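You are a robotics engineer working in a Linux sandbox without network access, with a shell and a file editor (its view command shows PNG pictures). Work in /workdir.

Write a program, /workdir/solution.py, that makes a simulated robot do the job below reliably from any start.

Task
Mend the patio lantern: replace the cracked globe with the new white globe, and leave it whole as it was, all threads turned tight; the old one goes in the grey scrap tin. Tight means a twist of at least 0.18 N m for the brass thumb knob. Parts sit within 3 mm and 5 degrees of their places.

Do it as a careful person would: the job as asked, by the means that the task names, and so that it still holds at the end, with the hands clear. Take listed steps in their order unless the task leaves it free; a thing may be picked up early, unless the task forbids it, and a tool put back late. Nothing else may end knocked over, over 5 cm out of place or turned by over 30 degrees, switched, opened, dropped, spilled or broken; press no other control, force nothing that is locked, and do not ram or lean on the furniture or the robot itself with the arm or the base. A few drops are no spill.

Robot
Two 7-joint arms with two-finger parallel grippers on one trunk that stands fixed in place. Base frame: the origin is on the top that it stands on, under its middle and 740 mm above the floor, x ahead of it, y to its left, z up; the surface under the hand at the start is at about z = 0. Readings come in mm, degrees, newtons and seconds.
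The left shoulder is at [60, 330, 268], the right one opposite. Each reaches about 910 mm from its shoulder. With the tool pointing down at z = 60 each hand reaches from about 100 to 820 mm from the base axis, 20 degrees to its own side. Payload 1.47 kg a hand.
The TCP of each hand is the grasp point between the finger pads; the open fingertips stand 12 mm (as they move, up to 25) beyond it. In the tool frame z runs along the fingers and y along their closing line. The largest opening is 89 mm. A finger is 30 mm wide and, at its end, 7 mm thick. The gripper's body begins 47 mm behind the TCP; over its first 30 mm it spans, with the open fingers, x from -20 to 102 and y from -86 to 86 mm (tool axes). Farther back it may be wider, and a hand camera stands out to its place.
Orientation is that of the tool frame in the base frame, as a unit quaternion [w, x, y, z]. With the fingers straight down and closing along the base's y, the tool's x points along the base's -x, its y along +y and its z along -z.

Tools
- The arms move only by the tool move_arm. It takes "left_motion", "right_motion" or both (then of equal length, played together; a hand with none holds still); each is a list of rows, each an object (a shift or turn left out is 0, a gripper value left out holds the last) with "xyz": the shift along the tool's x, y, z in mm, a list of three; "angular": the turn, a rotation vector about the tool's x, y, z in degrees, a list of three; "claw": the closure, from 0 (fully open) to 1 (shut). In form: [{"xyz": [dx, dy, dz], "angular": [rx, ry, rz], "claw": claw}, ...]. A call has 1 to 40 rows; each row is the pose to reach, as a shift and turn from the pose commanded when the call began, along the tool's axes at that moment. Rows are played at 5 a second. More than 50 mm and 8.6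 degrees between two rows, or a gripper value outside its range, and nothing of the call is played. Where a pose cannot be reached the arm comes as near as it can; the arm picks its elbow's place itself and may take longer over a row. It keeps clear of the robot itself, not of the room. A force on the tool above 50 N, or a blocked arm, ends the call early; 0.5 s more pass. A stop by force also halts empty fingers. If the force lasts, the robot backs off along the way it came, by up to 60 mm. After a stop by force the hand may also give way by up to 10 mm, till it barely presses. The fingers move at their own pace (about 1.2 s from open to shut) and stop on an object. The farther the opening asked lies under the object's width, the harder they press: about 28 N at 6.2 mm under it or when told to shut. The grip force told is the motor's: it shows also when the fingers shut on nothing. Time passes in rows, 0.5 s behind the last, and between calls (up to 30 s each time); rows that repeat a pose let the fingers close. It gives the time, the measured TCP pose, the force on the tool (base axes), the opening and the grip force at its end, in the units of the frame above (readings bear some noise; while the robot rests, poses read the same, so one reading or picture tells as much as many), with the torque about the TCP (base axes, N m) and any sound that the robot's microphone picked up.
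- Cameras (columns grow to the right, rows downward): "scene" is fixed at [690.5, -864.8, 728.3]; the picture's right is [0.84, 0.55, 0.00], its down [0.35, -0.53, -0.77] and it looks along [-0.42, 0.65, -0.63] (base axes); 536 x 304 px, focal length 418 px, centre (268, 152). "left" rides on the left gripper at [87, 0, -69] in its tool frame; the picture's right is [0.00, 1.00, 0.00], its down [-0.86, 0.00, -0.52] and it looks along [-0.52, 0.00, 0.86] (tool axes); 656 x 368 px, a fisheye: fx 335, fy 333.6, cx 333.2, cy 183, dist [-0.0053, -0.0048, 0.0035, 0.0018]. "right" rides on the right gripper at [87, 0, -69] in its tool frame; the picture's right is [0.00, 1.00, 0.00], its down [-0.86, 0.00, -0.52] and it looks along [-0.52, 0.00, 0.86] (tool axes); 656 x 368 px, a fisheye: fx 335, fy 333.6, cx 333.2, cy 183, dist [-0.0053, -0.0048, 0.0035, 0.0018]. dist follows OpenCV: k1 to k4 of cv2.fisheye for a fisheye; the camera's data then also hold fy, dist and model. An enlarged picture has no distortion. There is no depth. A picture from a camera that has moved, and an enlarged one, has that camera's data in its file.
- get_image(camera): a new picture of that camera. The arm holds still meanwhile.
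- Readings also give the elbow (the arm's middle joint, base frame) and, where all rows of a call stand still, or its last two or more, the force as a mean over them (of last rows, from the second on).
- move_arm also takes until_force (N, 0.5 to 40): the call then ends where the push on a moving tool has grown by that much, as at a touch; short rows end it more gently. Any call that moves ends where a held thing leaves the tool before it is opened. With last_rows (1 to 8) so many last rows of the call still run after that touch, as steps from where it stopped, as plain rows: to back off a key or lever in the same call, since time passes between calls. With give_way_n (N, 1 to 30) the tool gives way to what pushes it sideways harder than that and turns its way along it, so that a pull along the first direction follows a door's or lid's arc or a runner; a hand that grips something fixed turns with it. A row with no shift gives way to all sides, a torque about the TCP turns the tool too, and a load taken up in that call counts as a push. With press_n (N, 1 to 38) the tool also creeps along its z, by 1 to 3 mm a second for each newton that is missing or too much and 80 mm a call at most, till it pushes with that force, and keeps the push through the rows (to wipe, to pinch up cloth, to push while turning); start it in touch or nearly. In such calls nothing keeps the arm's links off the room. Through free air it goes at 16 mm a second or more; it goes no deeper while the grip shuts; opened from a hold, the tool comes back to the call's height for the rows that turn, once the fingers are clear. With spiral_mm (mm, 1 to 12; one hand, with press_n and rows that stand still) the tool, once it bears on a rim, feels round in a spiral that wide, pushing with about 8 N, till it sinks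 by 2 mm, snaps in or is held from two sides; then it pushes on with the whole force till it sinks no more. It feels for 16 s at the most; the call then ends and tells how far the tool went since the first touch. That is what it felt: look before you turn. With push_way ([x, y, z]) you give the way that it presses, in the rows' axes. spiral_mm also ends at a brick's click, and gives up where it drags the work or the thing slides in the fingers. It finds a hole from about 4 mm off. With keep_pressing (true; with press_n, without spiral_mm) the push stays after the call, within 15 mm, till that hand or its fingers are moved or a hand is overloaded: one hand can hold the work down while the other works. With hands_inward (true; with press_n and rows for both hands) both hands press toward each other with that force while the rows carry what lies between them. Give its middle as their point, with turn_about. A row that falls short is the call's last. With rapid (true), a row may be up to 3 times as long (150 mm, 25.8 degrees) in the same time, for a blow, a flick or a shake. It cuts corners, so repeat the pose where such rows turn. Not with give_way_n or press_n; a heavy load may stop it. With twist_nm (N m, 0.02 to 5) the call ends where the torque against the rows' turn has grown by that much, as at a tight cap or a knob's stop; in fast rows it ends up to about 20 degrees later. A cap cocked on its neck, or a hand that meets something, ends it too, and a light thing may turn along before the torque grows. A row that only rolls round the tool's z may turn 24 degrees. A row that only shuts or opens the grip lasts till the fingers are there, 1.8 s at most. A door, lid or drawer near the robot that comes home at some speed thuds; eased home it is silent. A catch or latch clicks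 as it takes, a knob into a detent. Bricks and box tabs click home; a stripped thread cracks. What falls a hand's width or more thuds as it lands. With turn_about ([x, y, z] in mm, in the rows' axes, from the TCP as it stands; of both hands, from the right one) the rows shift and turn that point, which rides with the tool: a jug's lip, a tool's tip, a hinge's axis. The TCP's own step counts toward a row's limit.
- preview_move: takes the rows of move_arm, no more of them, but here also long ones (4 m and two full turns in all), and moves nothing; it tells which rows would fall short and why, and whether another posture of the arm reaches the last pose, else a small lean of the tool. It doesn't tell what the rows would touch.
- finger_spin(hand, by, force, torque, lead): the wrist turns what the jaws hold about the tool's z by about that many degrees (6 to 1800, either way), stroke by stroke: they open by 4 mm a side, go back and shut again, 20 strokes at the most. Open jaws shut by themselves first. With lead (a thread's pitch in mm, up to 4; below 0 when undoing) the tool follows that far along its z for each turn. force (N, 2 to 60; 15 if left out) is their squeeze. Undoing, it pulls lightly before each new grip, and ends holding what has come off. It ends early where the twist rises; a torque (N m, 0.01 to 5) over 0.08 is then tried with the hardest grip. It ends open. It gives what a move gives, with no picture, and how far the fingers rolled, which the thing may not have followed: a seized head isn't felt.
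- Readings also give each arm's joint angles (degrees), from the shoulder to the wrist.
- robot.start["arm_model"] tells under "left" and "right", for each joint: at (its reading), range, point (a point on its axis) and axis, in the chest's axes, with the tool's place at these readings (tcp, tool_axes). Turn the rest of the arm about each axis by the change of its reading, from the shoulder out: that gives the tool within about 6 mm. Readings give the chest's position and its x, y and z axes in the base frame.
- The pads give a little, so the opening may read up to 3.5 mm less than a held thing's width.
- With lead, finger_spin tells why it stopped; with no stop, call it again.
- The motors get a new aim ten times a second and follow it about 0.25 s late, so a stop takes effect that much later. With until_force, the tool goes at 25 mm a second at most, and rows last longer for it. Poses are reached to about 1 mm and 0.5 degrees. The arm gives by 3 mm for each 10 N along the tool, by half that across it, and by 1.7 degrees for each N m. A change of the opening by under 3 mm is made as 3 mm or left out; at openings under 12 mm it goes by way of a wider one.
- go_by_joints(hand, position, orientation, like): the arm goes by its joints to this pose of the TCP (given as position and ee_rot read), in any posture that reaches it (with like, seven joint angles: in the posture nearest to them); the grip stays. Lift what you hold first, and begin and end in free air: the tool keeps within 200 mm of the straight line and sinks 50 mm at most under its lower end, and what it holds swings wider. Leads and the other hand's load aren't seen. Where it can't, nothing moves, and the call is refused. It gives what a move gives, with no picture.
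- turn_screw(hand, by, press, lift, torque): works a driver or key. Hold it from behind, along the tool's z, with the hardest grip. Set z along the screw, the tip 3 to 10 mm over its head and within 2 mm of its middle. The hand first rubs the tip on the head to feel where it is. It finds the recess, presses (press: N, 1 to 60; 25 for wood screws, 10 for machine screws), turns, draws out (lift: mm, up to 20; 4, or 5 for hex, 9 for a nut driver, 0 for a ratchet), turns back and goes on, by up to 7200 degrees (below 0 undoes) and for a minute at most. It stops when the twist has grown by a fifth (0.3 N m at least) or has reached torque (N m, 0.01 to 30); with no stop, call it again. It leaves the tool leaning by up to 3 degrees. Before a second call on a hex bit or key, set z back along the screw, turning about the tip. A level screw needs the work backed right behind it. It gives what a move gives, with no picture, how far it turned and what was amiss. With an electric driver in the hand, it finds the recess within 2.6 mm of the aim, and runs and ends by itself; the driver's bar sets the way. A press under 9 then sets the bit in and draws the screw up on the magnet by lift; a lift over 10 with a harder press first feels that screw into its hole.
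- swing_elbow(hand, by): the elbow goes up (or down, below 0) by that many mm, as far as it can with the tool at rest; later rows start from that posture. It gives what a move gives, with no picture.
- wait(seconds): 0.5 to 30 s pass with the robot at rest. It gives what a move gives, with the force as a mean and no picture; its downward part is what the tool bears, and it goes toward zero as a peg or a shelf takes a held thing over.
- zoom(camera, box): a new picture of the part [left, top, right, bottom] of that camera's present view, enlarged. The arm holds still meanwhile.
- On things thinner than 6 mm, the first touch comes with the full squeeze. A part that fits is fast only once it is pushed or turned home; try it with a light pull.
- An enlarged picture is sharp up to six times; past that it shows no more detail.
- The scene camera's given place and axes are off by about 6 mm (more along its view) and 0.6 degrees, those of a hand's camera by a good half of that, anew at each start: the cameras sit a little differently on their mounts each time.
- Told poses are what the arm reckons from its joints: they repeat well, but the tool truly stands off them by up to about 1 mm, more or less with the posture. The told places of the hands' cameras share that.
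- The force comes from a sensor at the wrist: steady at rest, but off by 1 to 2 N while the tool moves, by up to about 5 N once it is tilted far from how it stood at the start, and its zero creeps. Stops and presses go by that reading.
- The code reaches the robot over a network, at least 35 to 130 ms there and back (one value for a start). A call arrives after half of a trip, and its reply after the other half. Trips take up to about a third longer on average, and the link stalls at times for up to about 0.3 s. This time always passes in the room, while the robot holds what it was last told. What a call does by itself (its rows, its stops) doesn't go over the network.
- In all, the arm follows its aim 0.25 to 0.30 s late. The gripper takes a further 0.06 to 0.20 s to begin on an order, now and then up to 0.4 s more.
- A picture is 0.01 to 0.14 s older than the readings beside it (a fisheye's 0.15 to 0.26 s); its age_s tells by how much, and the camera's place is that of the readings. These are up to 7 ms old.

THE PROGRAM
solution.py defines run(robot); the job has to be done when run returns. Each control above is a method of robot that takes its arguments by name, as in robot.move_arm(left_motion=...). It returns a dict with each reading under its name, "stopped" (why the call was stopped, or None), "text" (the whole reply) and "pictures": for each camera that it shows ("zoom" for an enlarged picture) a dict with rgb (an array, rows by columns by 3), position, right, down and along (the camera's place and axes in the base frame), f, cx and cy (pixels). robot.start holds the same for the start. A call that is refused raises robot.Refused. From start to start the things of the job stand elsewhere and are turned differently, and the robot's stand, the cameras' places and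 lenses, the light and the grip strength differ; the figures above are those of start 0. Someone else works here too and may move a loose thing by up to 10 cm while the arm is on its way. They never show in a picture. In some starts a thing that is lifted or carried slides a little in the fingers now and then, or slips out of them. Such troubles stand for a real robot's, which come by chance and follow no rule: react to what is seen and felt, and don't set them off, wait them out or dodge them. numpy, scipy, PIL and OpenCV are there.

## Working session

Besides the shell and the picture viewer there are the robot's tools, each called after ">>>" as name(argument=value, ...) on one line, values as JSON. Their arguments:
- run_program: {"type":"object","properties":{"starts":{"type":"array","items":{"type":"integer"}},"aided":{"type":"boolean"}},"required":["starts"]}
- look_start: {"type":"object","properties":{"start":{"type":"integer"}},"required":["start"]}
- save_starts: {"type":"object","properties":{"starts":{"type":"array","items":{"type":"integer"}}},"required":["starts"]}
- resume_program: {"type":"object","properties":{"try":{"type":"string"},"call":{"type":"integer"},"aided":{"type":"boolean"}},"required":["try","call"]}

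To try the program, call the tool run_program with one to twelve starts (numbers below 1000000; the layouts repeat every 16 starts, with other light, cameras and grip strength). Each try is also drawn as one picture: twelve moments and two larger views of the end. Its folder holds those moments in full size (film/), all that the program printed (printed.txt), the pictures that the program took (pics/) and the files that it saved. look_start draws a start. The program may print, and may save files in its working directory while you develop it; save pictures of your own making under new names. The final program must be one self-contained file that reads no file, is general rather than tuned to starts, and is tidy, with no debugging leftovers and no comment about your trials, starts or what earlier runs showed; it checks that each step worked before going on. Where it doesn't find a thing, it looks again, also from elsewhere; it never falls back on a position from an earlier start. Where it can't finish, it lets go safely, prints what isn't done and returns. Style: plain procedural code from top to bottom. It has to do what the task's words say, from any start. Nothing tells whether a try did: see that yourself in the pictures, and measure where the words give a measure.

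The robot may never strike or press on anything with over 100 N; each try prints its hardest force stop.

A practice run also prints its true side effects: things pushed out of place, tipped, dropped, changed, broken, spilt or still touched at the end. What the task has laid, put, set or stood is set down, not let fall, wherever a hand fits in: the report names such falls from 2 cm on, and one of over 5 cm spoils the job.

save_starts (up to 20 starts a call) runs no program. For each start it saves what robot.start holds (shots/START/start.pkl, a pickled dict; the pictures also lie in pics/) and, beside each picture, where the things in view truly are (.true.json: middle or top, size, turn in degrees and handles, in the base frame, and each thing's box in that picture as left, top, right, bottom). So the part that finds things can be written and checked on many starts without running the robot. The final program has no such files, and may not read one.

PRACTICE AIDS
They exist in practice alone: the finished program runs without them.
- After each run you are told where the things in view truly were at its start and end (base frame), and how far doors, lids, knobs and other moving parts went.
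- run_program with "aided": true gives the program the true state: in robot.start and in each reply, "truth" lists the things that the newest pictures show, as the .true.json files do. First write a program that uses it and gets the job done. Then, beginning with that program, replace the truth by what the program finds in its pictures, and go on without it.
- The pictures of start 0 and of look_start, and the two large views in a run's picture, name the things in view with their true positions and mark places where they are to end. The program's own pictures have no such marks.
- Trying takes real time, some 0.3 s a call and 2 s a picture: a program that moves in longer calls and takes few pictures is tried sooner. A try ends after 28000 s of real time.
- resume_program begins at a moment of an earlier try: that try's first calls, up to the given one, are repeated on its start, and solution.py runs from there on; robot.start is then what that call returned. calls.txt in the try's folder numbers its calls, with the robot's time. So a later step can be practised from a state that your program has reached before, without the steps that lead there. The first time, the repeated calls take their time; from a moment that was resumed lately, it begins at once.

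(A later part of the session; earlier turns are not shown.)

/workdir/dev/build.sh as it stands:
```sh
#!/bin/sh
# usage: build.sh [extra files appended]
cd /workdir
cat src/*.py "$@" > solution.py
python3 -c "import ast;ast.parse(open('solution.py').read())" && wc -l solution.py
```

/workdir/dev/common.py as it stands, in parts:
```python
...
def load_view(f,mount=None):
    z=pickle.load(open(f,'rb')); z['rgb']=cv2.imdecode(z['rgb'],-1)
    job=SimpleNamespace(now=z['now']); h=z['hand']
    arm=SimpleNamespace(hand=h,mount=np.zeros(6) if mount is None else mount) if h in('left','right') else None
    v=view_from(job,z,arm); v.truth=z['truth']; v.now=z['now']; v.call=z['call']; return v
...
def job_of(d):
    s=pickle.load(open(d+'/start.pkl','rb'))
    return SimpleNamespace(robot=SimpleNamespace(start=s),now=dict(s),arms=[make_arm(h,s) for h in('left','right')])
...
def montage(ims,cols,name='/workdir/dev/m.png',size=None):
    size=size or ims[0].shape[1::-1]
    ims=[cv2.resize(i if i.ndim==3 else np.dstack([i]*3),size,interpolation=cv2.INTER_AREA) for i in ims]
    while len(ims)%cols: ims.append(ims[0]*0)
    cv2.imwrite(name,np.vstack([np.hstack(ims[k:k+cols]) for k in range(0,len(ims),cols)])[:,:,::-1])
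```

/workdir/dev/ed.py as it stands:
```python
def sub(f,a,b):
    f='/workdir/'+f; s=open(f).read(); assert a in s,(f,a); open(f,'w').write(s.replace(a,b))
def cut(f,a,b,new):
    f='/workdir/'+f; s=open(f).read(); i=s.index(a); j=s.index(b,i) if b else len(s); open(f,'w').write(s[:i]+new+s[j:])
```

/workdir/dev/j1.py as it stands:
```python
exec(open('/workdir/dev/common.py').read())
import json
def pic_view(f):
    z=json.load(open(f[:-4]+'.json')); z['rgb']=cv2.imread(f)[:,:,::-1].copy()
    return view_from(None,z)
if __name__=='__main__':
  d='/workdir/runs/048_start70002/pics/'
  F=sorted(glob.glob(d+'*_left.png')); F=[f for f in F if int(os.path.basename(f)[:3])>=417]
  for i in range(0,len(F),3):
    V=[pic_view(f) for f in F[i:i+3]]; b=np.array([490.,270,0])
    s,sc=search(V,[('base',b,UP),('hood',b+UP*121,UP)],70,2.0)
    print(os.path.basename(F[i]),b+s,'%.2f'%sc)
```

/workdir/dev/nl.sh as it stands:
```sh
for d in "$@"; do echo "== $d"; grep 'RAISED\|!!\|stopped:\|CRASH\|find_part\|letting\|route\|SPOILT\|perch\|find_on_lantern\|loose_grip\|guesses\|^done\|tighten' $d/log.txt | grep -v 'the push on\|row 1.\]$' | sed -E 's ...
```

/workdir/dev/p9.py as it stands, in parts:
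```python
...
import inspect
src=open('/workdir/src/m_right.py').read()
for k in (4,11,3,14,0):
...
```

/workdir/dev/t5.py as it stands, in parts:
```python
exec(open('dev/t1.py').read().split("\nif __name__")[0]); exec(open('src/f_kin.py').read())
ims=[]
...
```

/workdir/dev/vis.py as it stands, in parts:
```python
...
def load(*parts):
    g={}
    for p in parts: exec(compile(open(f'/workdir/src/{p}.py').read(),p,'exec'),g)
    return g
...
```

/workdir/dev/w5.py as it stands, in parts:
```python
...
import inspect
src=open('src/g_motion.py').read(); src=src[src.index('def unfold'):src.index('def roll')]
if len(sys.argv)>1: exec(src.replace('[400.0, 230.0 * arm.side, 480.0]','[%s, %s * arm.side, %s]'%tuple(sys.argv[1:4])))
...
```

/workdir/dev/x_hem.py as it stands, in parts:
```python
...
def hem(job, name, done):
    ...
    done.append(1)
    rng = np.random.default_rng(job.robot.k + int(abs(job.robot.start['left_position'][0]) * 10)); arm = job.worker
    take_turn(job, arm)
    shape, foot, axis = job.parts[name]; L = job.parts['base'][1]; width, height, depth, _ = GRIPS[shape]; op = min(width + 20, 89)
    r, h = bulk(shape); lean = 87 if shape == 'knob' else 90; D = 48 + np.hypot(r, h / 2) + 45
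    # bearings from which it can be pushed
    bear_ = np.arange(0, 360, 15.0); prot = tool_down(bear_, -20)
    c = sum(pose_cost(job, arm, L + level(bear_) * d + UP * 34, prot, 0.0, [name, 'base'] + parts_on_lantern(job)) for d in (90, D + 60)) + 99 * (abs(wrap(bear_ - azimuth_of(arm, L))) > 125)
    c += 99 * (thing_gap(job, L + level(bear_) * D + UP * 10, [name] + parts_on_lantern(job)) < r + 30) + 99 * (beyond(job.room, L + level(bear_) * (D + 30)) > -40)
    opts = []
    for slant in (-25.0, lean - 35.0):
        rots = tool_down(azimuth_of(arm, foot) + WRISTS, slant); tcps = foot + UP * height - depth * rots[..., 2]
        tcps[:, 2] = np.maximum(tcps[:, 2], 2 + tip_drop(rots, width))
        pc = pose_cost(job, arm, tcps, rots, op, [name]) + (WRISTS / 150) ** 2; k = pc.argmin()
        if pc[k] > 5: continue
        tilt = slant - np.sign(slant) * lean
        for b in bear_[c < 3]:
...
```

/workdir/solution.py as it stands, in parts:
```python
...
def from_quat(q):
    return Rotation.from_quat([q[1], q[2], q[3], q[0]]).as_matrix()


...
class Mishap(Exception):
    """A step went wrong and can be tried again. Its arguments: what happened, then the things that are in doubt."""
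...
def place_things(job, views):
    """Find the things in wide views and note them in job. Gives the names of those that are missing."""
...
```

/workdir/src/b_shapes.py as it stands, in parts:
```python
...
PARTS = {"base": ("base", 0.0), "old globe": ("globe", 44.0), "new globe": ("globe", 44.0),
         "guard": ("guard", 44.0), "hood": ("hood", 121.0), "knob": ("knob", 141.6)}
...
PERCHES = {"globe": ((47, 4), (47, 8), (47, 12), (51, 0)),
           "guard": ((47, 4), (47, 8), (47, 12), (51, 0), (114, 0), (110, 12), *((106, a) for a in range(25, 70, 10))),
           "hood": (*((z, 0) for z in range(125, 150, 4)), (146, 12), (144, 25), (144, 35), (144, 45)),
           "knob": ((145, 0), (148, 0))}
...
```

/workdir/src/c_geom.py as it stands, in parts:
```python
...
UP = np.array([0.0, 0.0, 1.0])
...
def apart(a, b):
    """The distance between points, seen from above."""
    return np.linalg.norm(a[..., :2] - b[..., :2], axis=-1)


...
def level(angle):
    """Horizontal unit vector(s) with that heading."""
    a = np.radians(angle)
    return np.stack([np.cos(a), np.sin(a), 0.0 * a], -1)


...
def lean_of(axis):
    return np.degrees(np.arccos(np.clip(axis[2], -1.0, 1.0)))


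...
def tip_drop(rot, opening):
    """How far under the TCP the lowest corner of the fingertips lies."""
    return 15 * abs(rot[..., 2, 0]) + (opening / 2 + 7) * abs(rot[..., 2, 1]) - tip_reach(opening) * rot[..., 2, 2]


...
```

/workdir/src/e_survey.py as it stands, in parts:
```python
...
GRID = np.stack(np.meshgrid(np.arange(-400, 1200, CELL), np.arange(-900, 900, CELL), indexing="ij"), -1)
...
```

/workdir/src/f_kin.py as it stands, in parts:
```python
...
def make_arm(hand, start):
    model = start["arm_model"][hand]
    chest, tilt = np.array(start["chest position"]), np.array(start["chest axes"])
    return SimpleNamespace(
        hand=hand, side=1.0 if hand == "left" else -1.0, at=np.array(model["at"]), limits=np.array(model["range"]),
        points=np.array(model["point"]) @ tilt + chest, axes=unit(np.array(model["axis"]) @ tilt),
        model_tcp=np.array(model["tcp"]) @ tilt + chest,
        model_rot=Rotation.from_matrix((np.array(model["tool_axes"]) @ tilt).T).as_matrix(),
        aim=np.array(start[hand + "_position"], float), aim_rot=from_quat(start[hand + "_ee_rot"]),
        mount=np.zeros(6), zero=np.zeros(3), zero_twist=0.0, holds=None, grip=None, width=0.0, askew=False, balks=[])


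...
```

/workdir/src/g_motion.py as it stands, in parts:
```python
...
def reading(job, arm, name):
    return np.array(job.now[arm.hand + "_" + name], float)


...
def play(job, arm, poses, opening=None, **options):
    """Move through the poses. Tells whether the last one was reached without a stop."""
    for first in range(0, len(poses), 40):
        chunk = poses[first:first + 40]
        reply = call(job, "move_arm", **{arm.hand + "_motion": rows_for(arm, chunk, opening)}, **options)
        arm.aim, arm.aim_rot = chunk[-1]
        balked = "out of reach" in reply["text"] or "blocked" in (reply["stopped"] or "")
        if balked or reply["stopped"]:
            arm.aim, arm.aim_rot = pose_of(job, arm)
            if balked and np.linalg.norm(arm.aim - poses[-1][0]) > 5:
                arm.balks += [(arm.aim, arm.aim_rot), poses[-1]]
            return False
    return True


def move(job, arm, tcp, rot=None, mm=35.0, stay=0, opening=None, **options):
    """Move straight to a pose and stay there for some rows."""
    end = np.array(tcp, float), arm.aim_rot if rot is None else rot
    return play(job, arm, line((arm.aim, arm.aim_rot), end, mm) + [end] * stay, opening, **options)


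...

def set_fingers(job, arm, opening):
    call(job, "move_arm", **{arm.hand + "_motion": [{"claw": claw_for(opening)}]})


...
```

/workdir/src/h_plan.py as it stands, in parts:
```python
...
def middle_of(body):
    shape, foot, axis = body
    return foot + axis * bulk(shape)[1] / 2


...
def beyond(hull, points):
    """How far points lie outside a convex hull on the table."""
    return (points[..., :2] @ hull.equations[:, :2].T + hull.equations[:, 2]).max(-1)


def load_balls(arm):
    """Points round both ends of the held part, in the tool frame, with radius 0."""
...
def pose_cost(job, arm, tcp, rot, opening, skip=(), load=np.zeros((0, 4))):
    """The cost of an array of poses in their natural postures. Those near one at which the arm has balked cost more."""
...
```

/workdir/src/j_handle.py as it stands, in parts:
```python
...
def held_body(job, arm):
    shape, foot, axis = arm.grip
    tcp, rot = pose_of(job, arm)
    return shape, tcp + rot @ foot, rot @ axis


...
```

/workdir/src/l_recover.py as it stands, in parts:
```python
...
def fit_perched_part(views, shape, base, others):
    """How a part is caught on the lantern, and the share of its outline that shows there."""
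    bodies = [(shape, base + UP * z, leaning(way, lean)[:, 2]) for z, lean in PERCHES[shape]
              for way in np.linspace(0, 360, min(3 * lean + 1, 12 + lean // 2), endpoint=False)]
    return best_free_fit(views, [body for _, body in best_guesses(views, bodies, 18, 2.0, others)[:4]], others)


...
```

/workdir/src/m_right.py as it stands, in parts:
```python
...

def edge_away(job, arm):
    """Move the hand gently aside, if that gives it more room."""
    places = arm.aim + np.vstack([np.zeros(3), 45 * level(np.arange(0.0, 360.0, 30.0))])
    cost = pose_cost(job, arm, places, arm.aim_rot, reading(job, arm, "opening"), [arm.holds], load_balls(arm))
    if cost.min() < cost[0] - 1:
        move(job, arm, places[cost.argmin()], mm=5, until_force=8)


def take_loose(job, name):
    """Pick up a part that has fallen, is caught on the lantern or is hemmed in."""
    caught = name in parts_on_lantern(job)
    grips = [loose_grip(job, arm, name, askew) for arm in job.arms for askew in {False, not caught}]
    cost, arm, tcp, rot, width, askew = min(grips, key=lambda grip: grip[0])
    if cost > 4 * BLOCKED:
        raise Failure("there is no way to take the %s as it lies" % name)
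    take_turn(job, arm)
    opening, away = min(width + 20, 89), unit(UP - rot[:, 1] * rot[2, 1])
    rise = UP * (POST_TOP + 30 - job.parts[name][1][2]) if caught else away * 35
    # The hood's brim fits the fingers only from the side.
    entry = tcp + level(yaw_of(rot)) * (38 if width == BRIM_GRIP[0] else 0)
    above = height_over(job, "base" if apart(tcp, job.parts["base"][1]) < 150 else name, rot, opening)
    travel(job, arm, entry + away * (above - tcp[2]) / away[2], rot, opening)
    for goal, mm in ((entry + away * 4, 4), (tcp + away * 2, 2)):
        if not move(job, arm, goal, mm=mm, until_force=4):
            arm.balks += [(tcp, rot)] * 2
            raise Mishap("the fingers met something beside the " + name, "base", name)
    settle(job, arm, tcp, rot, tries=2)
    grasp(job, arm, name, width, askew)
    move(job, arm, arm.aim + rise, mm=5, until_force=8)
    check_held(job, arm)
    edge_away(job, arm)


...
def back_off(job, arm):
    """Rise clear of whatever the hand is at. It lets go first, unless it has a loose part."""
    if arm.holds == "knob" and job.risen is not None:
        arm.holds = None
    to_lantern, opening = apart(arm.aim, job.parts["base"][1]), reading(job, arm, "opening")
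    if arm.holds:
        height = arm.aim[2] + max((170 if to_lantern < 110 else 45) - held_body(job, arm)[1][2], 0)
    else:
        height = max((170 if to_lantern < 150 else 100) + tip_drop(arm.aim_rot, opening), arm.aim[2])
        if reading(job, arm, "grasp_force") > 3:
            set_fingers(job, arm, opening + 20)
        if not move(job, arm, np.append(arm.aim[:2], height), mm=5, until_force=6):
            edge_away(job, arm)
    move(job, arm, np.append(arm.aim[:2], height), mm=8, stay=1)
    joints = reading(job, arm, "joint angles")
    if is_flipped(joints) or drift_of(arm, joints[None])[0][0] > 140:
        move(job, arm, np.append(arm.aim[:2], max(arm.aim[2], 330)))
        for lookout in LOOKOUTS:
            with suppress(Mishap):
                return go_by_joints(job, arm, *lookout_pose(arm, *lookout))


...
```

```bash
cd /workdir; cat > /tmp/e4.py <<'EOF'
exec(open('/workdir/dev/ed.py').read())
sub('src/g_motion.py','''    """Move through the poses. Tells whether the last one was reached without a stop."""
''','''    """Move through the poses. Tells whether the last one was reached without a stop."""
    arm.last_open = opening or arm.last_open
''')
sub('src/g_motion.py','''def set_fingers(job, arm, opening):
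''','''def set_fingers(job, arm, opening):
    arm.last_open = opening or arm.last_open
''')
sub('src/f_kin.py','''        mount=np.zeros(6), zero=np.zeros(3), zero_twist=0.0, holds=None, grip=None, width=0.0, askew=False, balks=[])''','''        mount=np.zeros(6), zero=np.zeros(3), zero_twist=0.0, balks=[],
        holds=None, grip=None, width=0.0, askew=False, last_open=89.0)''')
cut('src/m_right.py','    to_lantern, opening = apart(','        if not move(job, arm, np.append(arm.aim[:2], height), mm=5','''    to_lantern = apart(arm.aim, job.parts["base"][1])
    if arm.holds:
        height = arm.aim[2] + max((170 if to_lantern < 110 else 45) - held_body(job, arm)[1][2], 0)
    else:
        height = max((170 if to_lantern < 150 else 100) + tip_drop(arm.aim_rot, arm.last_open), arm.aim[2])
        set_fingers(job, arm, arm.last_open)
''')
EOF
python3 /tmp/e4.py; grep calibrate runs/054_start2101/log.txt; cat > /tmp/pp.py <<'EOF'
exec(open('/workdir/dev/common.py').read())
import re
d='/workdir/runs/054_start2101'
l=[x for x in open(d+'/log.txt') if ' calibrate ' in x][0]; m=[np.array(x.split(),float) for x in re.findall(r'\[([^\]]*)\]',l)[:2]]; mount=np.concatenate([m[0],np.radians(m[1])])
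V=[v for v in (load_view(f,mount) for f in sorted(glob.glob(d+'/v*.pkl'))) if 205<v.call<=219]
print([v.call for v in V]); T=V[-1].truth
for n in ('lantern base','wire guard','cracked globe'): print(n,T[n]['centre'],T[n].get('tilt'))
base=np.array([*T['lantern base']['centre'][:2],0.])
others=[('base',base,UP),('globe',base+UP*44,UP)]
montage([v.rgb for v in V],4,size=(330,330))
old=PERCHES['guard']
for extra in ((),[(z,14) for z in range(57,110,10)]):
    PERCHES['guard']=(*old,*extra); t=time.time()
    s,b=fit_perched_part(V,'guard',base,others); print('%.2f'%s,middle_of(b),lean_of(b[2]),b[1]-base,'%.0fs'%(time.time()-t))
EOF
python3 /tmp/pp.py
```

```text
#29 t44 calibrate right [-6.3 0.9 -1.1] [-0.1 0.1 0.6] base err[-0.4 -1.2 0.0] tilt 0.0/0
[210, 214, 216, 219]
lantern base [308.0, -329.0, 74.0] 0
wire guard [313.0, -313.0, 121.0] 17
cracked globe [311.0, -323.0, 82.0] 8
0.27 [ 314.5 -319.8   84.8] 8.950928603441938 [ 1.  11.3 47.7] 46s
0.68 [ 313.2 -313.3  120.1] 16.795222927108373 [ 3.   5.1 84.2] 64s
```

View /workdir/dev/m.png

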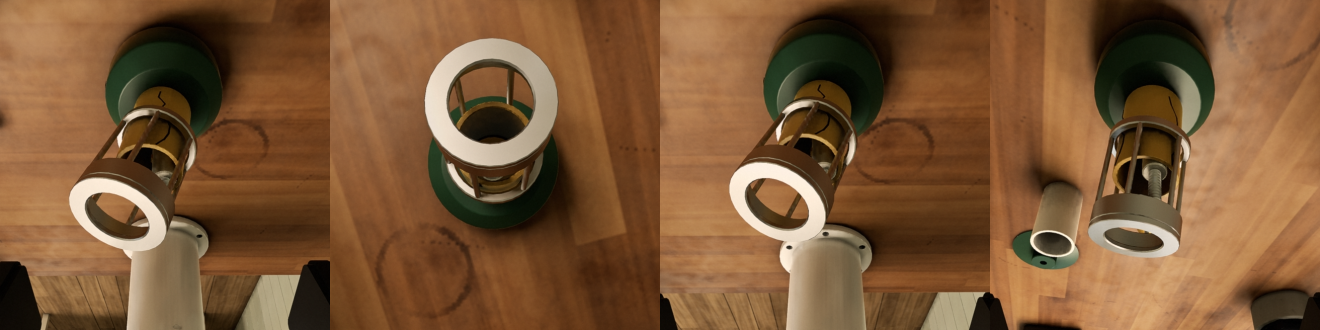

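```bash
cd /workdir; cat > /tmp/e5.py <<'EOF'
exec(open('/workdir/dev/ed.py').read())
sub('src/b_shapes.py','''           "guard": ((47, 4), (47, 8), (47, 12), (51, 0), (114, 0), (110, 12), *((106, a) for a in range(25, 70, 10))),
''','''           "guard": ((47, 4), (47, 8), (47, 12), (51, 0), *((z, 14) for z in range(57, 110, 10)),
                     (114, 0), (110, 12), *((106, lean) for lean in range(25, 70, 10))),
''')
EOF
python3 /tmp/e5.py
cat > dev/mkres.py <<'EOF'
# usage: mkres.py rundir call first_step_index doubt... -> dev/x_res.py, which goes on from that call with notes rebuilt from the truth
exec(open('/workdir/dev/common.py').read())
import re,base64,zlib
d,callno,first,doubts=sys.argv[1],int(sys.argv[2]),int(sys.argv[3]),sys.argv[4:]
l=[x for x in open(d+'/log.txt') if ' calibrate ' in x][0]; m=[np.array(x.split(),float) for x in re.findall(r'\[([^\]]*)\]',l)[:2]]; mount=np.concatenate([m[0],np.radians(m[1])]); hand=l.split()[3]
F=sorted(glob.glob(d+'/v*.pkl')); job=job_of(d); assert not place_things(job,[load_view(f) for f in F[:6]])
T={}
for c in pickle.load(open(d+'/calls.pkl','rb'))[:callno]: T.update({t['name']:t for t in c['r'].get('truth',[]) or []})
TN={'base':'lantern base','new globe':'new white globe','old globe':'cracked globe','guard':'wire guard','hood':'lantern hood','knob':'brass thumb knob'}
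for n,(s,_,_) in job.parts.items():
    if TN[n] in T:
        c=np.array(T[TN[n]]['centre']); on=apart(c,np.array(T['lantern base']['centre']))<25
        job.parts[n]=s,np.append(T['lantern base']['centre'][:2] if on else c[:2],PARTS[n][1] if on else 0.),UP
print(job.parts)
blob=base64.b64encode(zlib.compress(pickle.dumps(dict(parts=job.parts,tin=job.tin,leaflet=job.leaflet,table=job.table,room=job.room,start={k:v for k,v in job.robot.start.items()},mount=mount,hand=hand,first=first,doubts=doubts)))).decode()
open('/workdir/dev/x_res.py','w').write('''
import base64, zlib, pickle
RES = pickle.loads(zlib.decompress(base64.b64decode(%r)))
_mk = make_arm
def make_arm(hand, start):
    arm = _mk(hand, RES['start']); arm.aim, arm.aim_rot = np.array(start[hand + '_position'], float), from_quat(start[hand + '_ee_rot']); return arm
def survey(job):
    for k in ('parts', 'tin', 'leaflet', 'table', 'room'): setattr(job, k, RES[k])
    job.robot.start = RES['start']; job.risen = None if RES['first'] > 1 else 0.0
def choose_worker(job):
    arm = next(a for a in job.arms if a.hand == RES['hand']); arm.mount = RES['mount']; return arm
_att = attempt; COUNT = [0]
def attempt(job, step, *a):
    COUNT[0] += 1
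    if COUNT[0] <= RES['first']: return
    def once(job, *a):
        if RES['doubts']: names, RES['doubts'] = RES['doubts'], []; raise Mishap('resumed', *names)
        step(job, *a)
    _att(job, once, *a)
'''%blob)
EOF
python3 dev/mkres.py runs/054_start2101 205 3 guard; sh dev/build.sh dev/trace.py dev/x_res.py dev/wrap.py; ls -la solution.py; sed -n 203,208p runs/054_start2101/calls.txt | cut -c1-150
```

```text
{'base': ('base', array([ 308., -329.,    0.]), array([0., 0., 1.])), 'old globe': ('globe', array([ 308., -329.,   44.]), array([0., 0., 1.])), 'new globe': ('globe', array([ 375., -169.,    0.]), array([0., 0., 1.])), 'guard': ('guard', array([ 308., -329.,   44.]), array([0., 0., 1.])), 'hood': ('hood', array([391., -58.,   0.]), array([0., 0., 1.])), 'knob': ('knob', array([ 271., -155.,    0.]), array([0., 0., 1.]))}
2048 solution.py
-rw-r--r-- 1 agent agent 1929437 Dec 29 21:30 solution.py
203 348.9 s move_arm
204 349.8 s move_arm
205 351.7 s move_arm
206 352.9 s move_arm
207 353.8 s move_arm
208 354.9 s move_arm
```

>>> resume_program(try="054_start2101", call=205, aided=true)

```text
start 2101: the program ran to its end; ended at 765 s after 226 calls; force stops 0; side effects: none; picture: runs/055_start2101/film.png
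truly, at the start (base frame, mm): lantern base middle [314.0, -326.0, 74.0], turned 177.0 degrees; new white globe middle [375.0, -169.0, 35.0], turned -166.0 degrees; wire guard middle [314.0, -326.0, 82.0], turned 177.0 degrees; lantern hood middle [314.0, -326.0, 131.0], turned 177.0 degrees; brass thumb knob middle [314.0, -326.0, 151.0], turned 177.0 degrees; cracked globe middle [314.0, -326.0, 79.0], turned 177.0 degrees; lantern scrap top [370.0, 250.0, 4.0], turned -90.0 degrees; lantern leaflet middle [589.0, -54.0, 133.0], turned -96.0 degrees
truly, at the end (base frame, mm): lantern base middle [303.0, -329.0, 74.0], turned -179.0 degrees; new white globe middle [303.0, -329.0, 79.0], turned 128.0 degrees; wire guard middle [304.0, -329.0, 82.0], turned 116.0 degrees; lantern hood middle [303.0, -329.0, 131.0], turned 165.0 degrees; brass thumb knob middle [303.0, -329.0, 151.0], turned -56.0 degrees; cracked globe middle [369.0, 249.0, 39.0], turned -122.0 degrees; lantern scrap top [370.0, 250.0, 4.0], turned -90.0 degrees
```

```bash
cd /workdir; head -32 runs/055_start2101/log.txt | cut -c1-170; tail -2 runs/055_start2101/log.txt;  W=150 sh dev/nl.sh runs/054_start{2111,2112,2115} | grep 'RAISED\|==\|!!\|stopped\|done' | grep -v 'slipped out'
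```

```text
trying again: resumed
#11 t372 go_by_joints off [-0.2 -0.2 0.4] like [0.9] drift 25
#12 t373 go_by_joints off [-0.2 0.0 0.0] like [2.0] drift 8
   perch views 4 share 0.72 foot [3.1 4.0 84.5] lean 17
#13 t373 find_on_lantern guard True z84.5 guard err[0.2 -1.0 -0.7] tilt 17.3/17
#13 t373 find_again guard DONE
#13 t373 loose_grip guard left square cost 10.7 [318.3 -296.0 159.7] tilt -42 roll 0.08
#13 t373 loose_grip guard right square cost 0.3 [315.2 -303.5 163.4] tilt -7 roll 0.00
#15 t411 go_by_joints off [0.0 0.6 -0.0] like [0.3] drift 21
#19 t416 settle [-0.9 -0.2 -0.5]
#20 t418 grasp guard p[315.1 -303.6 162.9] F[-0.1 -0.3 -0.1] T-0.02 w73 op57.6
#21 t423 edge_away p[314.4 -303.8 256.3] F[0.0 -0.2 -0.9] T-0.01 w73 op57.6 knob[271.0 -155.0 10.0] y5.0 base[308.0 -329.0] y176.0
#23 t427 measure_grip grip[-11.6 -0.0 80.4] guard err[-0.5 -0.9 -0.0] tilt 0.7/1
#26 t432 lower guard 0.0/0.0 p[390.2 -253.4 81.2] F[-0.1 -0.3 0.8] T0.00 w30 op57.6
#29 t435 measure True s0.93 [-0.5 -0.5] guard err[-0.1 -1.0 -0.5]
#29 t435 put_down True tilt 10 w30
#31 t439 measure True s0.91 [0.5 0.5] base err[-0.1 -0.3 0.0] old globe err[-0.1 -0.4 0.0]
#31 t439 find_on_lantern old globe True z44.0 old globe err[-0.1 -0.4 0.0] tilt 0.0/0
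#31 t439 find_again old globe DONE
#31 t439 lay_aside guard DONE
#33 t441 measure True s0.90 [0.5 0.5] base err[0.2 -0.5 0.0] old globe err[0.1 -0.6 0.0]
#36 t446 settle [0.8 -0.0 0.1]
#37 t449 grasp old globe p[309.9 -329.6 120.1] F[-0.1 0.0 0.2] T0.00 w-0 op44.4
#40 t462 find_tin True s0.96 [371.7 247.0 0.0]
#41 t462 measure_grip grip[-1.6 1.2 75.9] old globe err[0.4 -1.7 -0.1] tilt 0.5/0
#44 t468 lower old globe 4.4/4.0 p[370.5 249.0 80.3] F[0.0 0.2 0.6] T0.01 w-0 op44.4
#47 t470 measure True s0.98 [-0.5 -0.5] old globe err[1.0 -1.7 0.0]
#47 t470 discard_globe  DONE
#49 t475 measure True s0.95 [-1.0 -1.0] new globe err[-0.3 -0.5 0.0]
#52 t479 settle [0.5 -0.2 0.5]
#53 t482 grasp new globe p[375.2 -169.7 76.5] F[-0.2 0.1 0.2] T0.00 w45 op44.4
#56 t490 go_by_joints off [0.0 -0.2 -0.2] like [0.3] drift 2
#222 t755 find_on_lantern knob True z141.6 knob err[-0.5 0.4 0.1] tilt 0.0/0
done: the lantern is whole with its new globe, and the cracked one is in the tin
== runs/054_start2111
   !! 324 672 ['heard: thud']
   !! 356 725 ['heard: thud']
done
== runs/054_start2112
   !! 160 266 ['heard: thud']
   !! 175 290 ['heard: thud']
   !! 204 343 ['heard: thud']
   !! 236 397 ['heard: thud']
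   !! 332 590 ['heard: thud']
done
== runs/054_start2115
   !! 216 369 ['heard: thud']
   !! 248 422 ['heard: thud']
done
```

```bash
cd /workdir; cat > /tmp/e6.py <<'EOF'
exec(open('/workdir/dev/ed.py').read())
cut('src/m_right.py','def edge_away(','def take_loose(','''def edge_away(job, arm):
    """Move the hand gently aside, if that gives it more room."""
    ways = arm.aim + np.linspace(0, 45, 4)[:, None, None] * level(np.arange(0.0, 360.0, 30.0))
    cost = pose_cost(job, arm, ways, arm.aim_rot, reading(job, arm, "opening"), [arm.holds], load_balls(arm))
    best = cost.sum(0).argmin()
    if cost[-1, best] < cost[0, best] - 1:
        move(job, arm, ways[-1, best], mm=5, until_force=3)


''')
sub('dev/x_hem.py',"99 * (beyond(job.room, L + level(bear_) * (D + 30)) > -40)","99 * np.array([apart(GRID[job.table], L + level(x) * (D + 20)).min() > 25 for x in bear_])")
EOF
python3 /tmp/e6.py; sh dev/build.sh dev/trace.py dev/x_slip.py dev/wrap.py
```

```text
2056 solution.py
```

>>> run_program(starts=[2108,2113,2114,2118,2119,2120,2121,2125], aided=true)

```text
start 2108: the program ran to its end; ended at 919 s after 523 calls; force stops 0; side effects: none; picture: runs/056_start2108/film.png
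truly, at the start (base frame, mm): lantern base middle [283.0, -207.0, 74.0], turned -145.0 degrees; new white globe middle [39.0, 97.0, 35.0], turned -170.0 degrees; wire guard middle [283.0, -207.0, 82.0], turned -145.0 degrees; lantern hood middle [283.0, -207.0, 131.0], turned -145.0 degrees; brass thumb knob middle [283.0, -207.0, 151.0], turned -145.0 degrees; cracked globe middle [283.0, -207.0, 79.0], turned -145.0 degrees; lantern scrap top [370.0, 350.0, 4.0], turned -90.0 degrees; lantern leaflet middle [585.0, 64.0, 133.0], turned -94.0 degrees
truly, at the end (base frame, mm): lantern base middle [274.0, -206.0, 74.0], turned -137.0 degrees; new white globe middle [274.0, -206.0, 79.0], turned -104.0 degrees; wire guard middle [273.0, -205.0, 82.0], turned 132.0 degrees; lantern hood middle [274.0, -206.0, 131.0], turned -140.0 degrees; brass thumb knob middle [274.0, -206.0, 151.0], turned 76.0 degrees; cracked globe middle [370.0, 351.0, 39.0], turned 1.0 degrees; lantern scrap top [370.0, 350.0, 4.0], turned -90.0 degrees

start 2113: the program ran to its end; ended at 277 s after 169 calls; force stops 0; side effects: none; picture: runs/056_start2113/film.png
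truly, at the start (base frame, mm): lantern base middle [686.0, -191.0, 74.0], turned -82.0 degrees; new white globe middle [798.0, 72.0, 35.0], turned 34.0 degrees; wire guard middle [686.0, -191.0, 82.0], turned -82.0 degrees; lantern hood middle [686.0, -191.0, 131.0], turned -82.0 degrees; brass thumb knob middle [686.0, -191.0, 151.0], turned -82.0 degrees; cracked globe middle [686.0, -191.0, 79.0], turned -82.0 degrees; lantern scrap top [300.0, 20.0, 4.0], turned 0.0 degrees; grey scrap tin middle [300.0, 20.0, 15.0], turned 0.0 degrees
truly, at the end (base frame, mm): lantern base middle [686.0, -191.0, 74.0], turned -81.0 degrees; new white globe middle [798.0, 72.0, 35.0], turned 34.0 degrees; wire guard middle [686.0, -191.0, 82.0], turned -81.0 degrees; lantern hood middle [692.0, -187.0, 152.0], turned -58.0 degrees; brass thumb knob middle [633.0, -83.0, 10.0], turned 80.0 degrees; cracked globe middle [686.0, -191.0, 79.0], turned -81.0 degrees; lantern scrap top [300.0, 20.0, 4.0], turned 0.0 degrees

start 2114: the program ran to its end; ended at 1143 s after 548 calls; force stops 0; side effects: none; picture: runs/056_start2114/film.png
truly, at the start (base frame, mm): lantern base middle [473.0, 282.0, 74.0], turned 80.0 degrees; new white globe middle [546.0, 124.0, 35.0], turned -10.0 degrees; wire guard middle [473.0, 282.0, 82.0], turned 80.0 degrees; lantern hood middle [473.0, 282.0, 131.0], turned 80.0 degrees; brass thumb knob middle [473.0, 282.0, 151.0], turned 80.0 degrees; cracked globe middle [473.0, 282.0, 79.0], turned 80.0 degrees; lantern scrap top [800.0, -20.0, 4.0], turned 180.0 degrees
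truly, at the end (base frame, mm): lantern base middle [470.0, 280.0, 74.0], turned 83.0 degrees; new white globe middle [470.0, 280.0, 79.0], turned -8.0 degrees; wire guard middle [470.0, 280.0, 82.0], turned 38.0 degrees; lantern hood middle [470.0, 280.0, 131.0], turned 122.0 degrees; brass thumb knob middle [439.0, 215.0, 10.0], turned -70.0 degrees; cracked globe middle [800.0, -22.0, 39.0], turned -10.0 degrees; lantern scrap top [800.0, -20.0, 4.0], turned 180.0 degrees

start 2118: the program ran to its end; ended at 1037 s after 510 calls; force stops 0; side effects: none; picture: runs/056_start2118/film.png
truly, at the start (base frame, mm): lantern base middle [386.0, 208.0, 74.0], turned 66.0 degrees; new white globe middle [432.0, 96.0, 35.0], turned -92.0 degrees; wire guard middle [386.0, 208.0, 82.0], turned 66.0 degrees; lantern hood middle [386.0, 208.0, 131.0], turned 66.0 degrees; brass thumb knob middle [386.0, 208.0, 151.0], turned 66.0 degrees; cracked globe middle [386.0, 208.0, 79.0], turned 66.0 degrees; lantern scrap top [800.0, -20.0, 4.0], turned 180.0 degrees; lantern leaflet middle [612.0, -293.0, 133.0], turned -173.0 degrees
truly, at the end (base frame, mm): lantern base middle [383.0, 207.0, 74.0], turned 66.0 degrees; new white globe middle [383.0, 207.0, 79.0], turned -45.0 degrees; wire guard middle [385.0, 207.0, 82.0], turned 138.0 degrees; lantern hood middle [247.0, 132.0, 11.0], turned 71.0 degrees; brass thumb knob middle [319.0, 60.0, 10.0], turned 156.0 degrees; cracked globe middle [802.0, -22.0, 39.0], turned 133.0 degrees; lantern scrap top [800.0, -20.0, 4.0], turned 180.0 degrees

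start 2119: the program ran to its end; ended at 924 s after 465 calls; force stops 0; side effects: none; picture: runs/056_start2119/film.png
truly, at the start (base frame, mm): lantern base middle [437.0, 253.0, 74.0], turned 43.0 degrees; new white globe middle [337.0, 26.0, 35.0], turned 20.0 degrees; wire guard middle [437.0, 253.0, 82.0], turned 43.0 degrees; lantern hood middle [437.0, 253.0, 131.0], turned 43.0 degrees; brass thumb knob middle [437.0, 253.0, 151.0], turned 43.0 degrees; cracked globe middle [437.0, 253.0, 79.0], turned 43.0 degrees; lantern scrap top [800.0, -20.0, 4.0], turned 180.0 degrees; lantern leaflet middle [472.0, -314.0, 133.0], turned -161.0 degrees
truly, at the end (base frame, mm): lantern base middle [430.0, 252.0, 74.0], turned 45.0 degrees; new white globe middle [429.0, 252.0, 79.0], turned 63.0 degrees; wire guard middle [429.0, 252.0, 82.0], turned 80.0 degrees; lantern hood middle [430.0, 253.0, 131.0], turned 79.0 degrees; brass thumb knob middle [499.0, 111.0, 10.0], turned -123.0 degrees; cracked globe middle [799.0, -22.0, 39.0], turned 84.0 degrees; lantern scrap top [800.0, -20.0, 4.0], turned -180.0 degrees

start 2120: the program ran to its end; ended at 284 s after 170 calls; force stops 0; side effects: none; picture: runs/056_start2120/film.png
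truly, at the start (base frame, mm): lantern base middle [164.0, -194.0, 74.0], turned -131.0 degrees; new white globe middle [345.0, -194.0, 35.0], turned 4.0 degrees; wire guard middle [164.0, -194.0, 82.0], turned -131.0 degrees; lantern hood middle [164.0, -194.0, 131.0], turned -131.0 degrees; brass thumb knob middle [164.0, -194.0, 151.0], turned -131.0 degrees; cracked globe middle [164.0, -194.0, 79.0], turned -131.0 degrees; lantern scrap top [370.0, 150.0, 4.0], turned -90.0 degrees; lantern leaflet middle [649.0, -43.0, 133.0], turned -85.0 degrees; grey scrap tin middle [370.0, 150.0, 15.0], turned -90.0 degrees
truly, at the end (base frame, mm): lantern base middle [164.0, -196.0, 74.0], turned -131.0 degrees; new white globe middle [345.0, -194.0, 35.0], turned 4.0 degrees; wire guard middle [164.0, -196.0, 82.0], turned -131.0 degrees; lantern hood middle [157.0, -205.0, 152.0], turned -78.0 degrees; brass thumb knob middle [151.0, -60.0, 10.0], turned 15.0 degrees; cracked globe middle [164.0, -196.0, 79.0], turned -131.0 degrees; lantern scrap top [370.0, 150.0, 4.0], turned -90.0 degrees

start 2121: the program ran to its end; ended at 1163 s after 611 calls; force stops 0; side effects: none; picture: runs/056_start2121/film.png
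truly, at the start (base frame, mm): lantern base middle [568.0, -304.0, 74.0], turned -63.0 degrees; new white globe middle [726.0, -52.0, 35.0], turned 1.0 degrees; wire guard middle [568.0, -304.0, 82.0], turned -63.0 degrees; lantern hood middle [568.0, -304.0, 131.0], turned -63.0 degrees; brass thumb knob middle [568.0, -304.0, 151.0], turned -63.0 degrees; cracked globe middle [568.0, -304.0, 79.0], turned -63.0 degrees; lantern scrap top [300.0, 20.0, 4.0], turned 0.0 degrees; grey scrap tin middle [300.0, 20.0, 15.0], turned 0.0 degrees; lantern leaflet middle [431.0, 325.0, 133.0], turned -11.0 degrees
truly, at the end (base frame, mm): lantern base middle [564.0, -305.0, 74.0], turned -64.0 degrees; new white globe middle [565.0, -305.0, 79.0], turned -16.0 degrees; wire guard middle [566.0, -304.0, 82.0], turned -50.0 degrees; lantern hood middle [565.0, -304.0, 131.0], turned -61.0 degrees; brass thumb knob middle [564.0, -305.0, 151.0], turned 6.0 degrees; cracked globe middle [300.0, 21.0, 39.0], turned -11.0 degrees; lantern scrap top [300.0, 20.0, 4.0], turned 0.0 degrees

start 2125: the program ran to its end; ended at 629 s after 300 calls; force stops 0; side effects: none; picture: runs/056_start2125/film.png
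truly, at the start (base frame, mm): lantern base middle [166.0, -141.0, 74.0], turned 141.0 degrees; new white globe middle [34.0, -210.0, 35.0], turned 62.0 degrees; wire guard middle [166.0, -141.0, 82.0], turned 141.0 degrees; lantern hood middle [166.0, -141.0, 131.0], turned 141.0 degrees; brass thumb knob middle [166.0, -141.0, 151.0], turned 141.0 degrees; cracked globe middle [166.0, -141.0, 79.0], turned 141.0 degrees; lantern scrap top [370.0, 150.0, 4.0], turned -90.0 degrees; lantern leaflet middle [665.0, 34.0, 133.0], turned -101.0 degrees; grey scrap tin middle [370.0, 150.0, 15.0], turned -90.0 degrees
truly, at the end (base frame, mm): lantern base middle [165.0, -140.0, 74.0], turned 140.0 degrees; new white globe middle [34.0, -210.0, 35.0], turned 62.0 degrees; wire guard middle [166.0, -140.0, 82.0], turned 140.0 degrees; lantern hood middle [491.0, -181.0, 11.0], turned -29.0 degrees; brass thumb knob middle [272.0, -84.0, 10.0], turned -13.0 degrees; cracked globe middle [165.0, -140.0, 79.0], turned 140.0 degrees; lantern scrap top [370.0, 150.0, 4.0], turned -90.0 degrees
```

```bash
cd /workdir; for k in 2113 2114 2118 2119 2120 2125; do W=170 sh dev/nl.sh runs/056_start$k | grep -v guesses | (head -1; tail -9); done
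```

```text
== runs/056_start2113
== runs/056_start2114
== runs/056_start2118
== runs/056_start2119
== runs/056_start2120
== runs/056_start2125
```

```bash
cd /workdir; for k in 2113 2114 2118 2119 2120 2125; do echo == $k; tail -n 12 runs/056_start$k/log.txt | cut -c1-200 | grep -v guesses; done
```

```text
== 2113
#143 t212 measure True s0.91 [0.5 -1.0] base err[-0.1 0.3 0.0] hood err[-0.1 0.1 0.5]
#146 t216 grasp hood p[686.0 -191.2 155.1] F[0.1 -0.1 0.0] T0.00 w0 op30.8
SPOILT hood off off 2.6 tilt 6.0
#151 t223 pick RAISED Mishap('the hood slipped out', 'hood')
trying again: the hood slipped out
   perch views 4 share 0.92 foot [0.3 0.1 144.1] lean 40
#162 t241 find_on_lantern hood True z144.1 hood err[-0.1 -0.1 0.1] tilt 39.7/40
#162 t241 find_again hood DONE
#162 t241 take_loose RAISED Failure('there is no way to take the hood as it lies')
stopped: there is no way to take the hood as it lies. Not done: take off the hood; take off the guard; put the cracked globe in the tin; put on the new globe; put on the guard; put on the hood; tighte
#167 t273 go_by_joints off [0.6 0.0 -0.1] like [0.3] drift 36
#168 t275 go_by_joints off [-0.4 -0.5 0.3] like [0.4] drift 1
== 2114
#446 t874 find_part False sh0.08 [0.1 0.0 1.0] knob err[29.9 59.6 1.0] tilt 6.8/180
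#470 t940 find_part False sh0.23 [0.1 0.0 1.0] knob err[29.9 59.6 1.0] tilt 6.8/180
#494 t1003 find_part False sh0.26 [0.1 0.0 1.0] knob err[29.9 59.6 1.0] tilt 6.8/180
#518 t1067 find_part False sh0.48 [0.1 0.0 1.0] knob err[29.9 59.6 1.0] tilt 6.8/180
#520 t1076 go_by_joints off [0.0 -0.1 -0.1] like [0.4] drift 11
#544 t1130 find_part False sh0.35 [0.1 0.0 1.0] knob err[29.9 59.6 1.0] tilt 6.8/180
#544 t1130 find_again RAISED Failure('dev: search cut short')
stopped: dev: search cut short. Not done: tighten the knob
== 2118
#495 t1006 measure_grip grip[-6.5 0.8 30.6] hood err[1.3 0.3 7.4] tilt 1.0/1
#497 t1011 lower hood 7.8/0.0 p[249.9 129.8 39.0] F[-0.2 -0.5 1.5] T-0.01 w75 op30.5
#497 t1011 set_down RAISED Mishap('the hood met something on its way down')
trying again: the hood met something on its way down
#499 t1013 measure_grip grip[-6.5 0.9 30.8] hood err[1.2 -0.0 7.5] tilt 0.4/0
#501 t1017 lower hood 7.8/0.0 p[249.8 129.2 39.2] F[-0.1 0.2 0.8] T0.00 w75 op30.5
#501 t1017 set_down RAISED Mishap('the hood met something on its way down')
trying again: the hood met something on its way down
stopped: the hood met something on its way down. Not done: put on the hood; tighten the knob
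#504 t1020 measure_grip grip[-6.2 0.8 30.6] hood err[1.6 -0.2 8.2] tilt 0.5/0
#506 t1025 lower hood 7.7/0.0 p[250.5 129.9 38.8] F[0.1 -0.1 0.9] T0.00 w75 op30.5
#506 t1025 set_down RAISED Mishap('the hood met something on its way down')
== 2119
#385 t715 find_part False sh0.15 [-0.0 -0.0 1.0] knob err[-69.4 136.8 -0.5] tilt 0.1/0
#409 t783 find_part False sh0.80 [-0.0 -0.0 1.0] knob err[-69.4 136.8 -0.5] tilt 0.1/0
#411 t791 go_by_joints off [-0.3 0.0 0.1] like [1.4] drift 19
#416 t800 go_by_joints off [-0.1 -0.1 0.0] like [0.4] drift 15
#435 t849 find_part False sh0.79 [-0.0 -0.0 1.0] knob err[-69.4 136.8 -0.5] tilt 0.1/0
#437 t857 go_by_joints off [0.1 0.4 0.2] like [0.4] drift 1
#461 t911 find_part False sh0.14 [-0.0 -0.0 1.0] knob err[-69.4 136.8 -0.5] tilt 0.1/0
#461 t911 find_again RAISED Failure('dev: search cut short')
stopped: dev: search cut short. Not done: tighten the knob
== 2120
#146 t224 settle [0.4 0.4 0.0]
#147 t226 grasp hood p[164.3 -196.3 156.0] F[-0.4 0.8 0.2] T0.01 w0 op30.8
SPOILT hood off off 5.1 tilt 5.4
#152 t233 pick RAISED Mishap('the hood slipped out', 'hood')
trying again: the hood slipped out
#163 t252 go_by_joints off [0.4 0.2 -0.5] like [1.4] drift 7
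   perch views 4 share 0.77 foot [-2.6 -3.6 144.1] lean 45
#164 t252 find_on_lantern hood True z144.1 hood err[0.2 -0.8 -0.5] tilt 45.5/45
#164 t252 find_again hood DONE
#164 t252 take_loose RAISED Failure('there is no way to take the hood as it lies')
stopped: there is no way to take the hood as it lies. Not done: take off the hood; take off the guard; put the cracked globe in the tin; put on the new globe; put on the guard; put on the hood; tighte
#169 t282 go_by_joints off [-0.2 0.1 -0.4] like [1.4] drift 4
== 2125
#262 t514 go_by_joints off [-0.2 0.0 -0.3] like [1.9] drift 59
#263 t515 go_by_joints off [-0.0 0.2 0.0] like [0.7] drift 1
#268 t525 go_by_joints off [-0.0 -0.1 -0.5] like [1.8] drift 37
#269 t526 go_by_joints off [-0.2 -0.1 -0.2] like [1.0] drift 3
#278 t556 go_by_joints off [-0.3 0.1 -0.1] like [1.3] drift 54
#279 t558 go_by_joints off [-0.1 -0.1 0.0] like [2.8] drift 8
#284 t567 find_part False sh0.22 [0.0 -0.1 1.0] hood err[-320.6 40.5 3.3] tilt 5.0/180
#296 t606 find_part False sh0.22 [0.0 -0.1 1.0] hood err[-320.6 40.5 3.3] tilt 5.0/180
#296 t606 find_again RAISED Failure('dev: search cut short')
stopped: dev: search cut short. Not done: take off the hood; take off the guard; put the cracked globe in the tin; put on the new globe; put on the guard; put on the hood; tighten the knob
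```

```bash
cd /workdir; grep -n 'SPOILT hood on' runs/056_start2118/log.txt; sed -n '/SPOILT hood on/,$p' runs/056_start2118/log.txt | grep -v 'guesses\|go_by\|trying' | head -24 | cut -c1-170; echo; sed -n '/SPOILT knob on/,$p' runs/056_start2114/log.txt | grep -v 'go_by\|trying' | head -10 | cut -c1-170;  echo; sed -n '/SPOILT knob on/,$p' runs/056_start2119/log.txt | grep -v 'go_by\|trying' | head -14 | cut -c1-170
```

```text
147:SPOILT hood on off 4.8 tilt 4.1
SPOILT hood on off 4.8 tilt 4.1
   !! 330 591.1 ['heard: thud']
#331 t593 stack RAISED Mishap('the hood slipped out', 'hood')
   perch views 4 share 0.26 foot [14.5 -3.6 121.9] lean 8
#343 t612 find_on_lantern hood False z170.9 hood err[54.0 10.0 139.4] tilt 3.8/59
#361 t678 find_part False sh0.14 [0.1 0.0 1.0] hood err[54.0 10.0 -28.6] tilt 3.8/59
#381 t739 find_part False sh0.21 [0.1 0.0 1.0] hood err[54.0 10.0 -28.6] tilt 3.8/59
#399 t796 find_part False sh0.20 [0.1 0.0 1.0] hood err[54.0 10.0 -28.6] tilt 3.8/59
#421 t856 find_part False sh0.25 [0.1 0.0 1.0] hood err[54.0 10.0 -28.6] tilt 3.8/59
#450 t907 find_part True sh0.77 [-0.8 -0.2 0.5] hood err[-0.2 -0.0 0.2] tilt 59.2/59
#450 t907 find_again hood DONE
#450 t907 loose_grip hood left square cost 17.7 [309.9 185.5 58.5] tilt 43 roll -0.22
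#450 t907 loose_grip hood right square cost 16.3 [309.6 186.8 58.6] tilt -44 roll 0.00
#458 t948 settle [0.6 -0.2 -0.4]
#459 t949 grasp hood p[310.3 186.4 58.3] F[0.0 0.1 0.3] T-0.01 w132 op30.8
#461 t954 edge_away p[265.2 185.3 92.8] F[0.0 0.0 -0.4] T-0.01 w128 op30.8 knob[319.0 60.0 10.0] y156.0 base[383.0 207.0] y66.0
#463 t958 measure_grip grip[-3.3 0.8 26.9] hood err[1.6 0.3 7.2] tilt 0.7/0
#466 t963 lower hood 7.3/0.8 p[251.7 128.0 34.1] F[-0.5 -0.3 2.0] T-0.02 w76 op30.8
#466 t963 set_down RAISED Mishap('the hood met something on its way down')
#468 t965 measure_grip grip[-3.4 0.9 26.5] hood err[1.2 0.3 8.2] tilt 0.4/0
#470 t969 lower hood 7.8/1.2 p[249.6 129.8 34.2] F[0.0 0.1 1.1] T-0.01 w75 op30.8
#470 t969 set_down RAISED Mishap('the hood met something on its way down')
#472 t971 measure_grip grip[-3.4 0.9 26.6] hood err[1.3 0.4 8.1] tilt 0.5/0
#475 t976 lower hood 7.7/1.1 p[250.9 128.1 34.2] F[0.1 -0.1 1.3] T0.00 w76 op30.8

SPOILT knob on off 4.5 tilt 6.5
   !! 421 826.9 ['heard: thud']
#423 t829 stack RAISED Mishap('the knob slipped out', 'knob')
   perch views 4 share 0.38 foot [9.6 -0.3 144.5] lean 2
#434 t852 find_on_lantern knob False z170.6 knob err[29.9 59.6 170.0] tilt 6.8/180
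   guesses 0.00[443.9 147.6]
#446 t874 find_part False sh0.08 [0.1 0.0 1.0] knob err[29.9 59.6 1.0] tilt 6.8/180
   guesses 0.59[517.9 258.6] 0.59[520.9 294.6] 0.44[577.9 387.6]
#470 t940 find_part False sh0.23 [0.1 0.0 1.0] knob err[29.9 59.6 1.0] tilt 6.8/180
   guesses 0.58[510.9 312.8] 0.55[486.9 330.8] 0.52[495.9 480.8]

SPOILT knob on off 2.9 tilt 0.2
   !! 334 598.0 ['heard: thud']
#336 t600 stack RAISED Mishap('the knob slipped out', 'knob')
   perch views 4 share 0.41 foot [9.0 -1.6 145.0] lean 1
#349 t625 find_on_lantern knob False z171.2 knob err[-69.4 136.8 170.7] tilt 0.1/0
   guesses 0.00[404.6 120.8]
#361 t648 find_part False sh0.08 [-0.0 -0.0 1.0] knob err[-69.4 136.8 -0.5] tilt 0.1/0
   guesses 0.59[481.6 240.8] 0.58[478.6 273.8] 0.37[577.6 375.8]
#385 t715 find_part False sh0.15 [-0.0 -0.0 1.0] knob err[-69.4 136.8 -0.5] tilt 0.1/0
   guesses 0.59[468.6 289.0] 0.59[504.6 472.0] 0.54[426.6 304.0]
#409 t783 find_part False sh0.80 [-0.0 -0.0 1.0] knob err[-69.4 136.8 -0.5] tilt 0.1/0
   guesses 0.71[391.6 289.0] 0.55[349.6 481.0] 0.49[427.6 304.0]
#435 t849 find_part False sh0.79 [-0.0 -0.0 1.0] knob err[-69.4 136.8 -0.5] tilt 0.1/0
   guesses 0.71[375.6 264.8] 0.56[372.6 234.8] 0.40[381.6 210.8]
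```

```bash
cd /workdir; cat dev/g3.py dev/g4.py dev/vis.py | head -90
```

```text
exec(open('/workdir/dev/g2.py').read().split("if __name__")[0])
rng=np.random.default_rng(0); R={}; part=int(sys.argv[1]); t0=time.time(); n=0
for c in D[part::4]:
    v,est,true,others=case(c)
    if np.linalg.norm(c['err'])>2.8:
        b=fit_held_part(v,est,others); print('real',c['f'][5:19],c['name'],'old',c['err'],'new',b[1]-true[1],'%.1f'%lean_of(b[2])); continue
    for d in (0,2,4,8,14):
        if c['name'] in('knob','hood') and d>8: continue
        tilt=turn(v.rot[:,1]*rng.normal()*d/5); p=(est[0],est[1]+UP*d+np.r_[rng.normal(size=2)*.4,0],tilt@UP)
        b=fit_held_part(v,p,others); e=b[1]-est[1]; n+=1
        R.setdefault((c['name'][-5:],d),[]).append([np.hypot(*e[:2]),abs(e[2])])
for k in sorted(R): r=np.array(R[k]); print(k,len(r),'med',np.median(r,0),'max',r.max(0),'bad',(r[:,0]>1.5).sum())
print((time.time()-t0)/n)
exec(open('/workdir/dev/j1.py').read().split("if __name__")[0])
L=open('runs/049_start120015/log.txt').read().split('\n'); l=[x for x in L if ' calibrate ' in x]
import re
m=[np.array(x.split(),float) for x in re.findall(r'\[([^]]*)\]',l[0])]; mount=np.r_[m[0],np.radians(m[1])]
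for n in ('210','222','235','273'):
    v=pic_view('runs/048_start120015/pics/%s_zoom.png'%n)
    C=np.array([[0,1,0],[-.8572,0,-.515],[-.515,0,.8572]]).T
    v.rot=v.axes@np.linalg.inv(C); v.tcp=v.at-v.rot@[87,0,-69]; v.hand='right'; v.opening=42.8; remount(v,mount)
    prior=('globe',v.tcp+16*v.rot[:,2]-UP*60,UP); b=fit_held_part(v,prior,[]); print(n,b[1]-prior[1],'%.1f'%lean_of(b[2]))
import pickle,glob,sys,os
def load(*parts):
    g={}
    for p in parts: exec(compile(open(f'/workdir/src/{p}.py').read(),p,'exec'),g)
    return g
NAMES={'lantern base':'base','new white globe':'globe','cracked globe':'globe','wire guard':'guard','lantern hood':'hood','brass thumb knob':'knob'}
```

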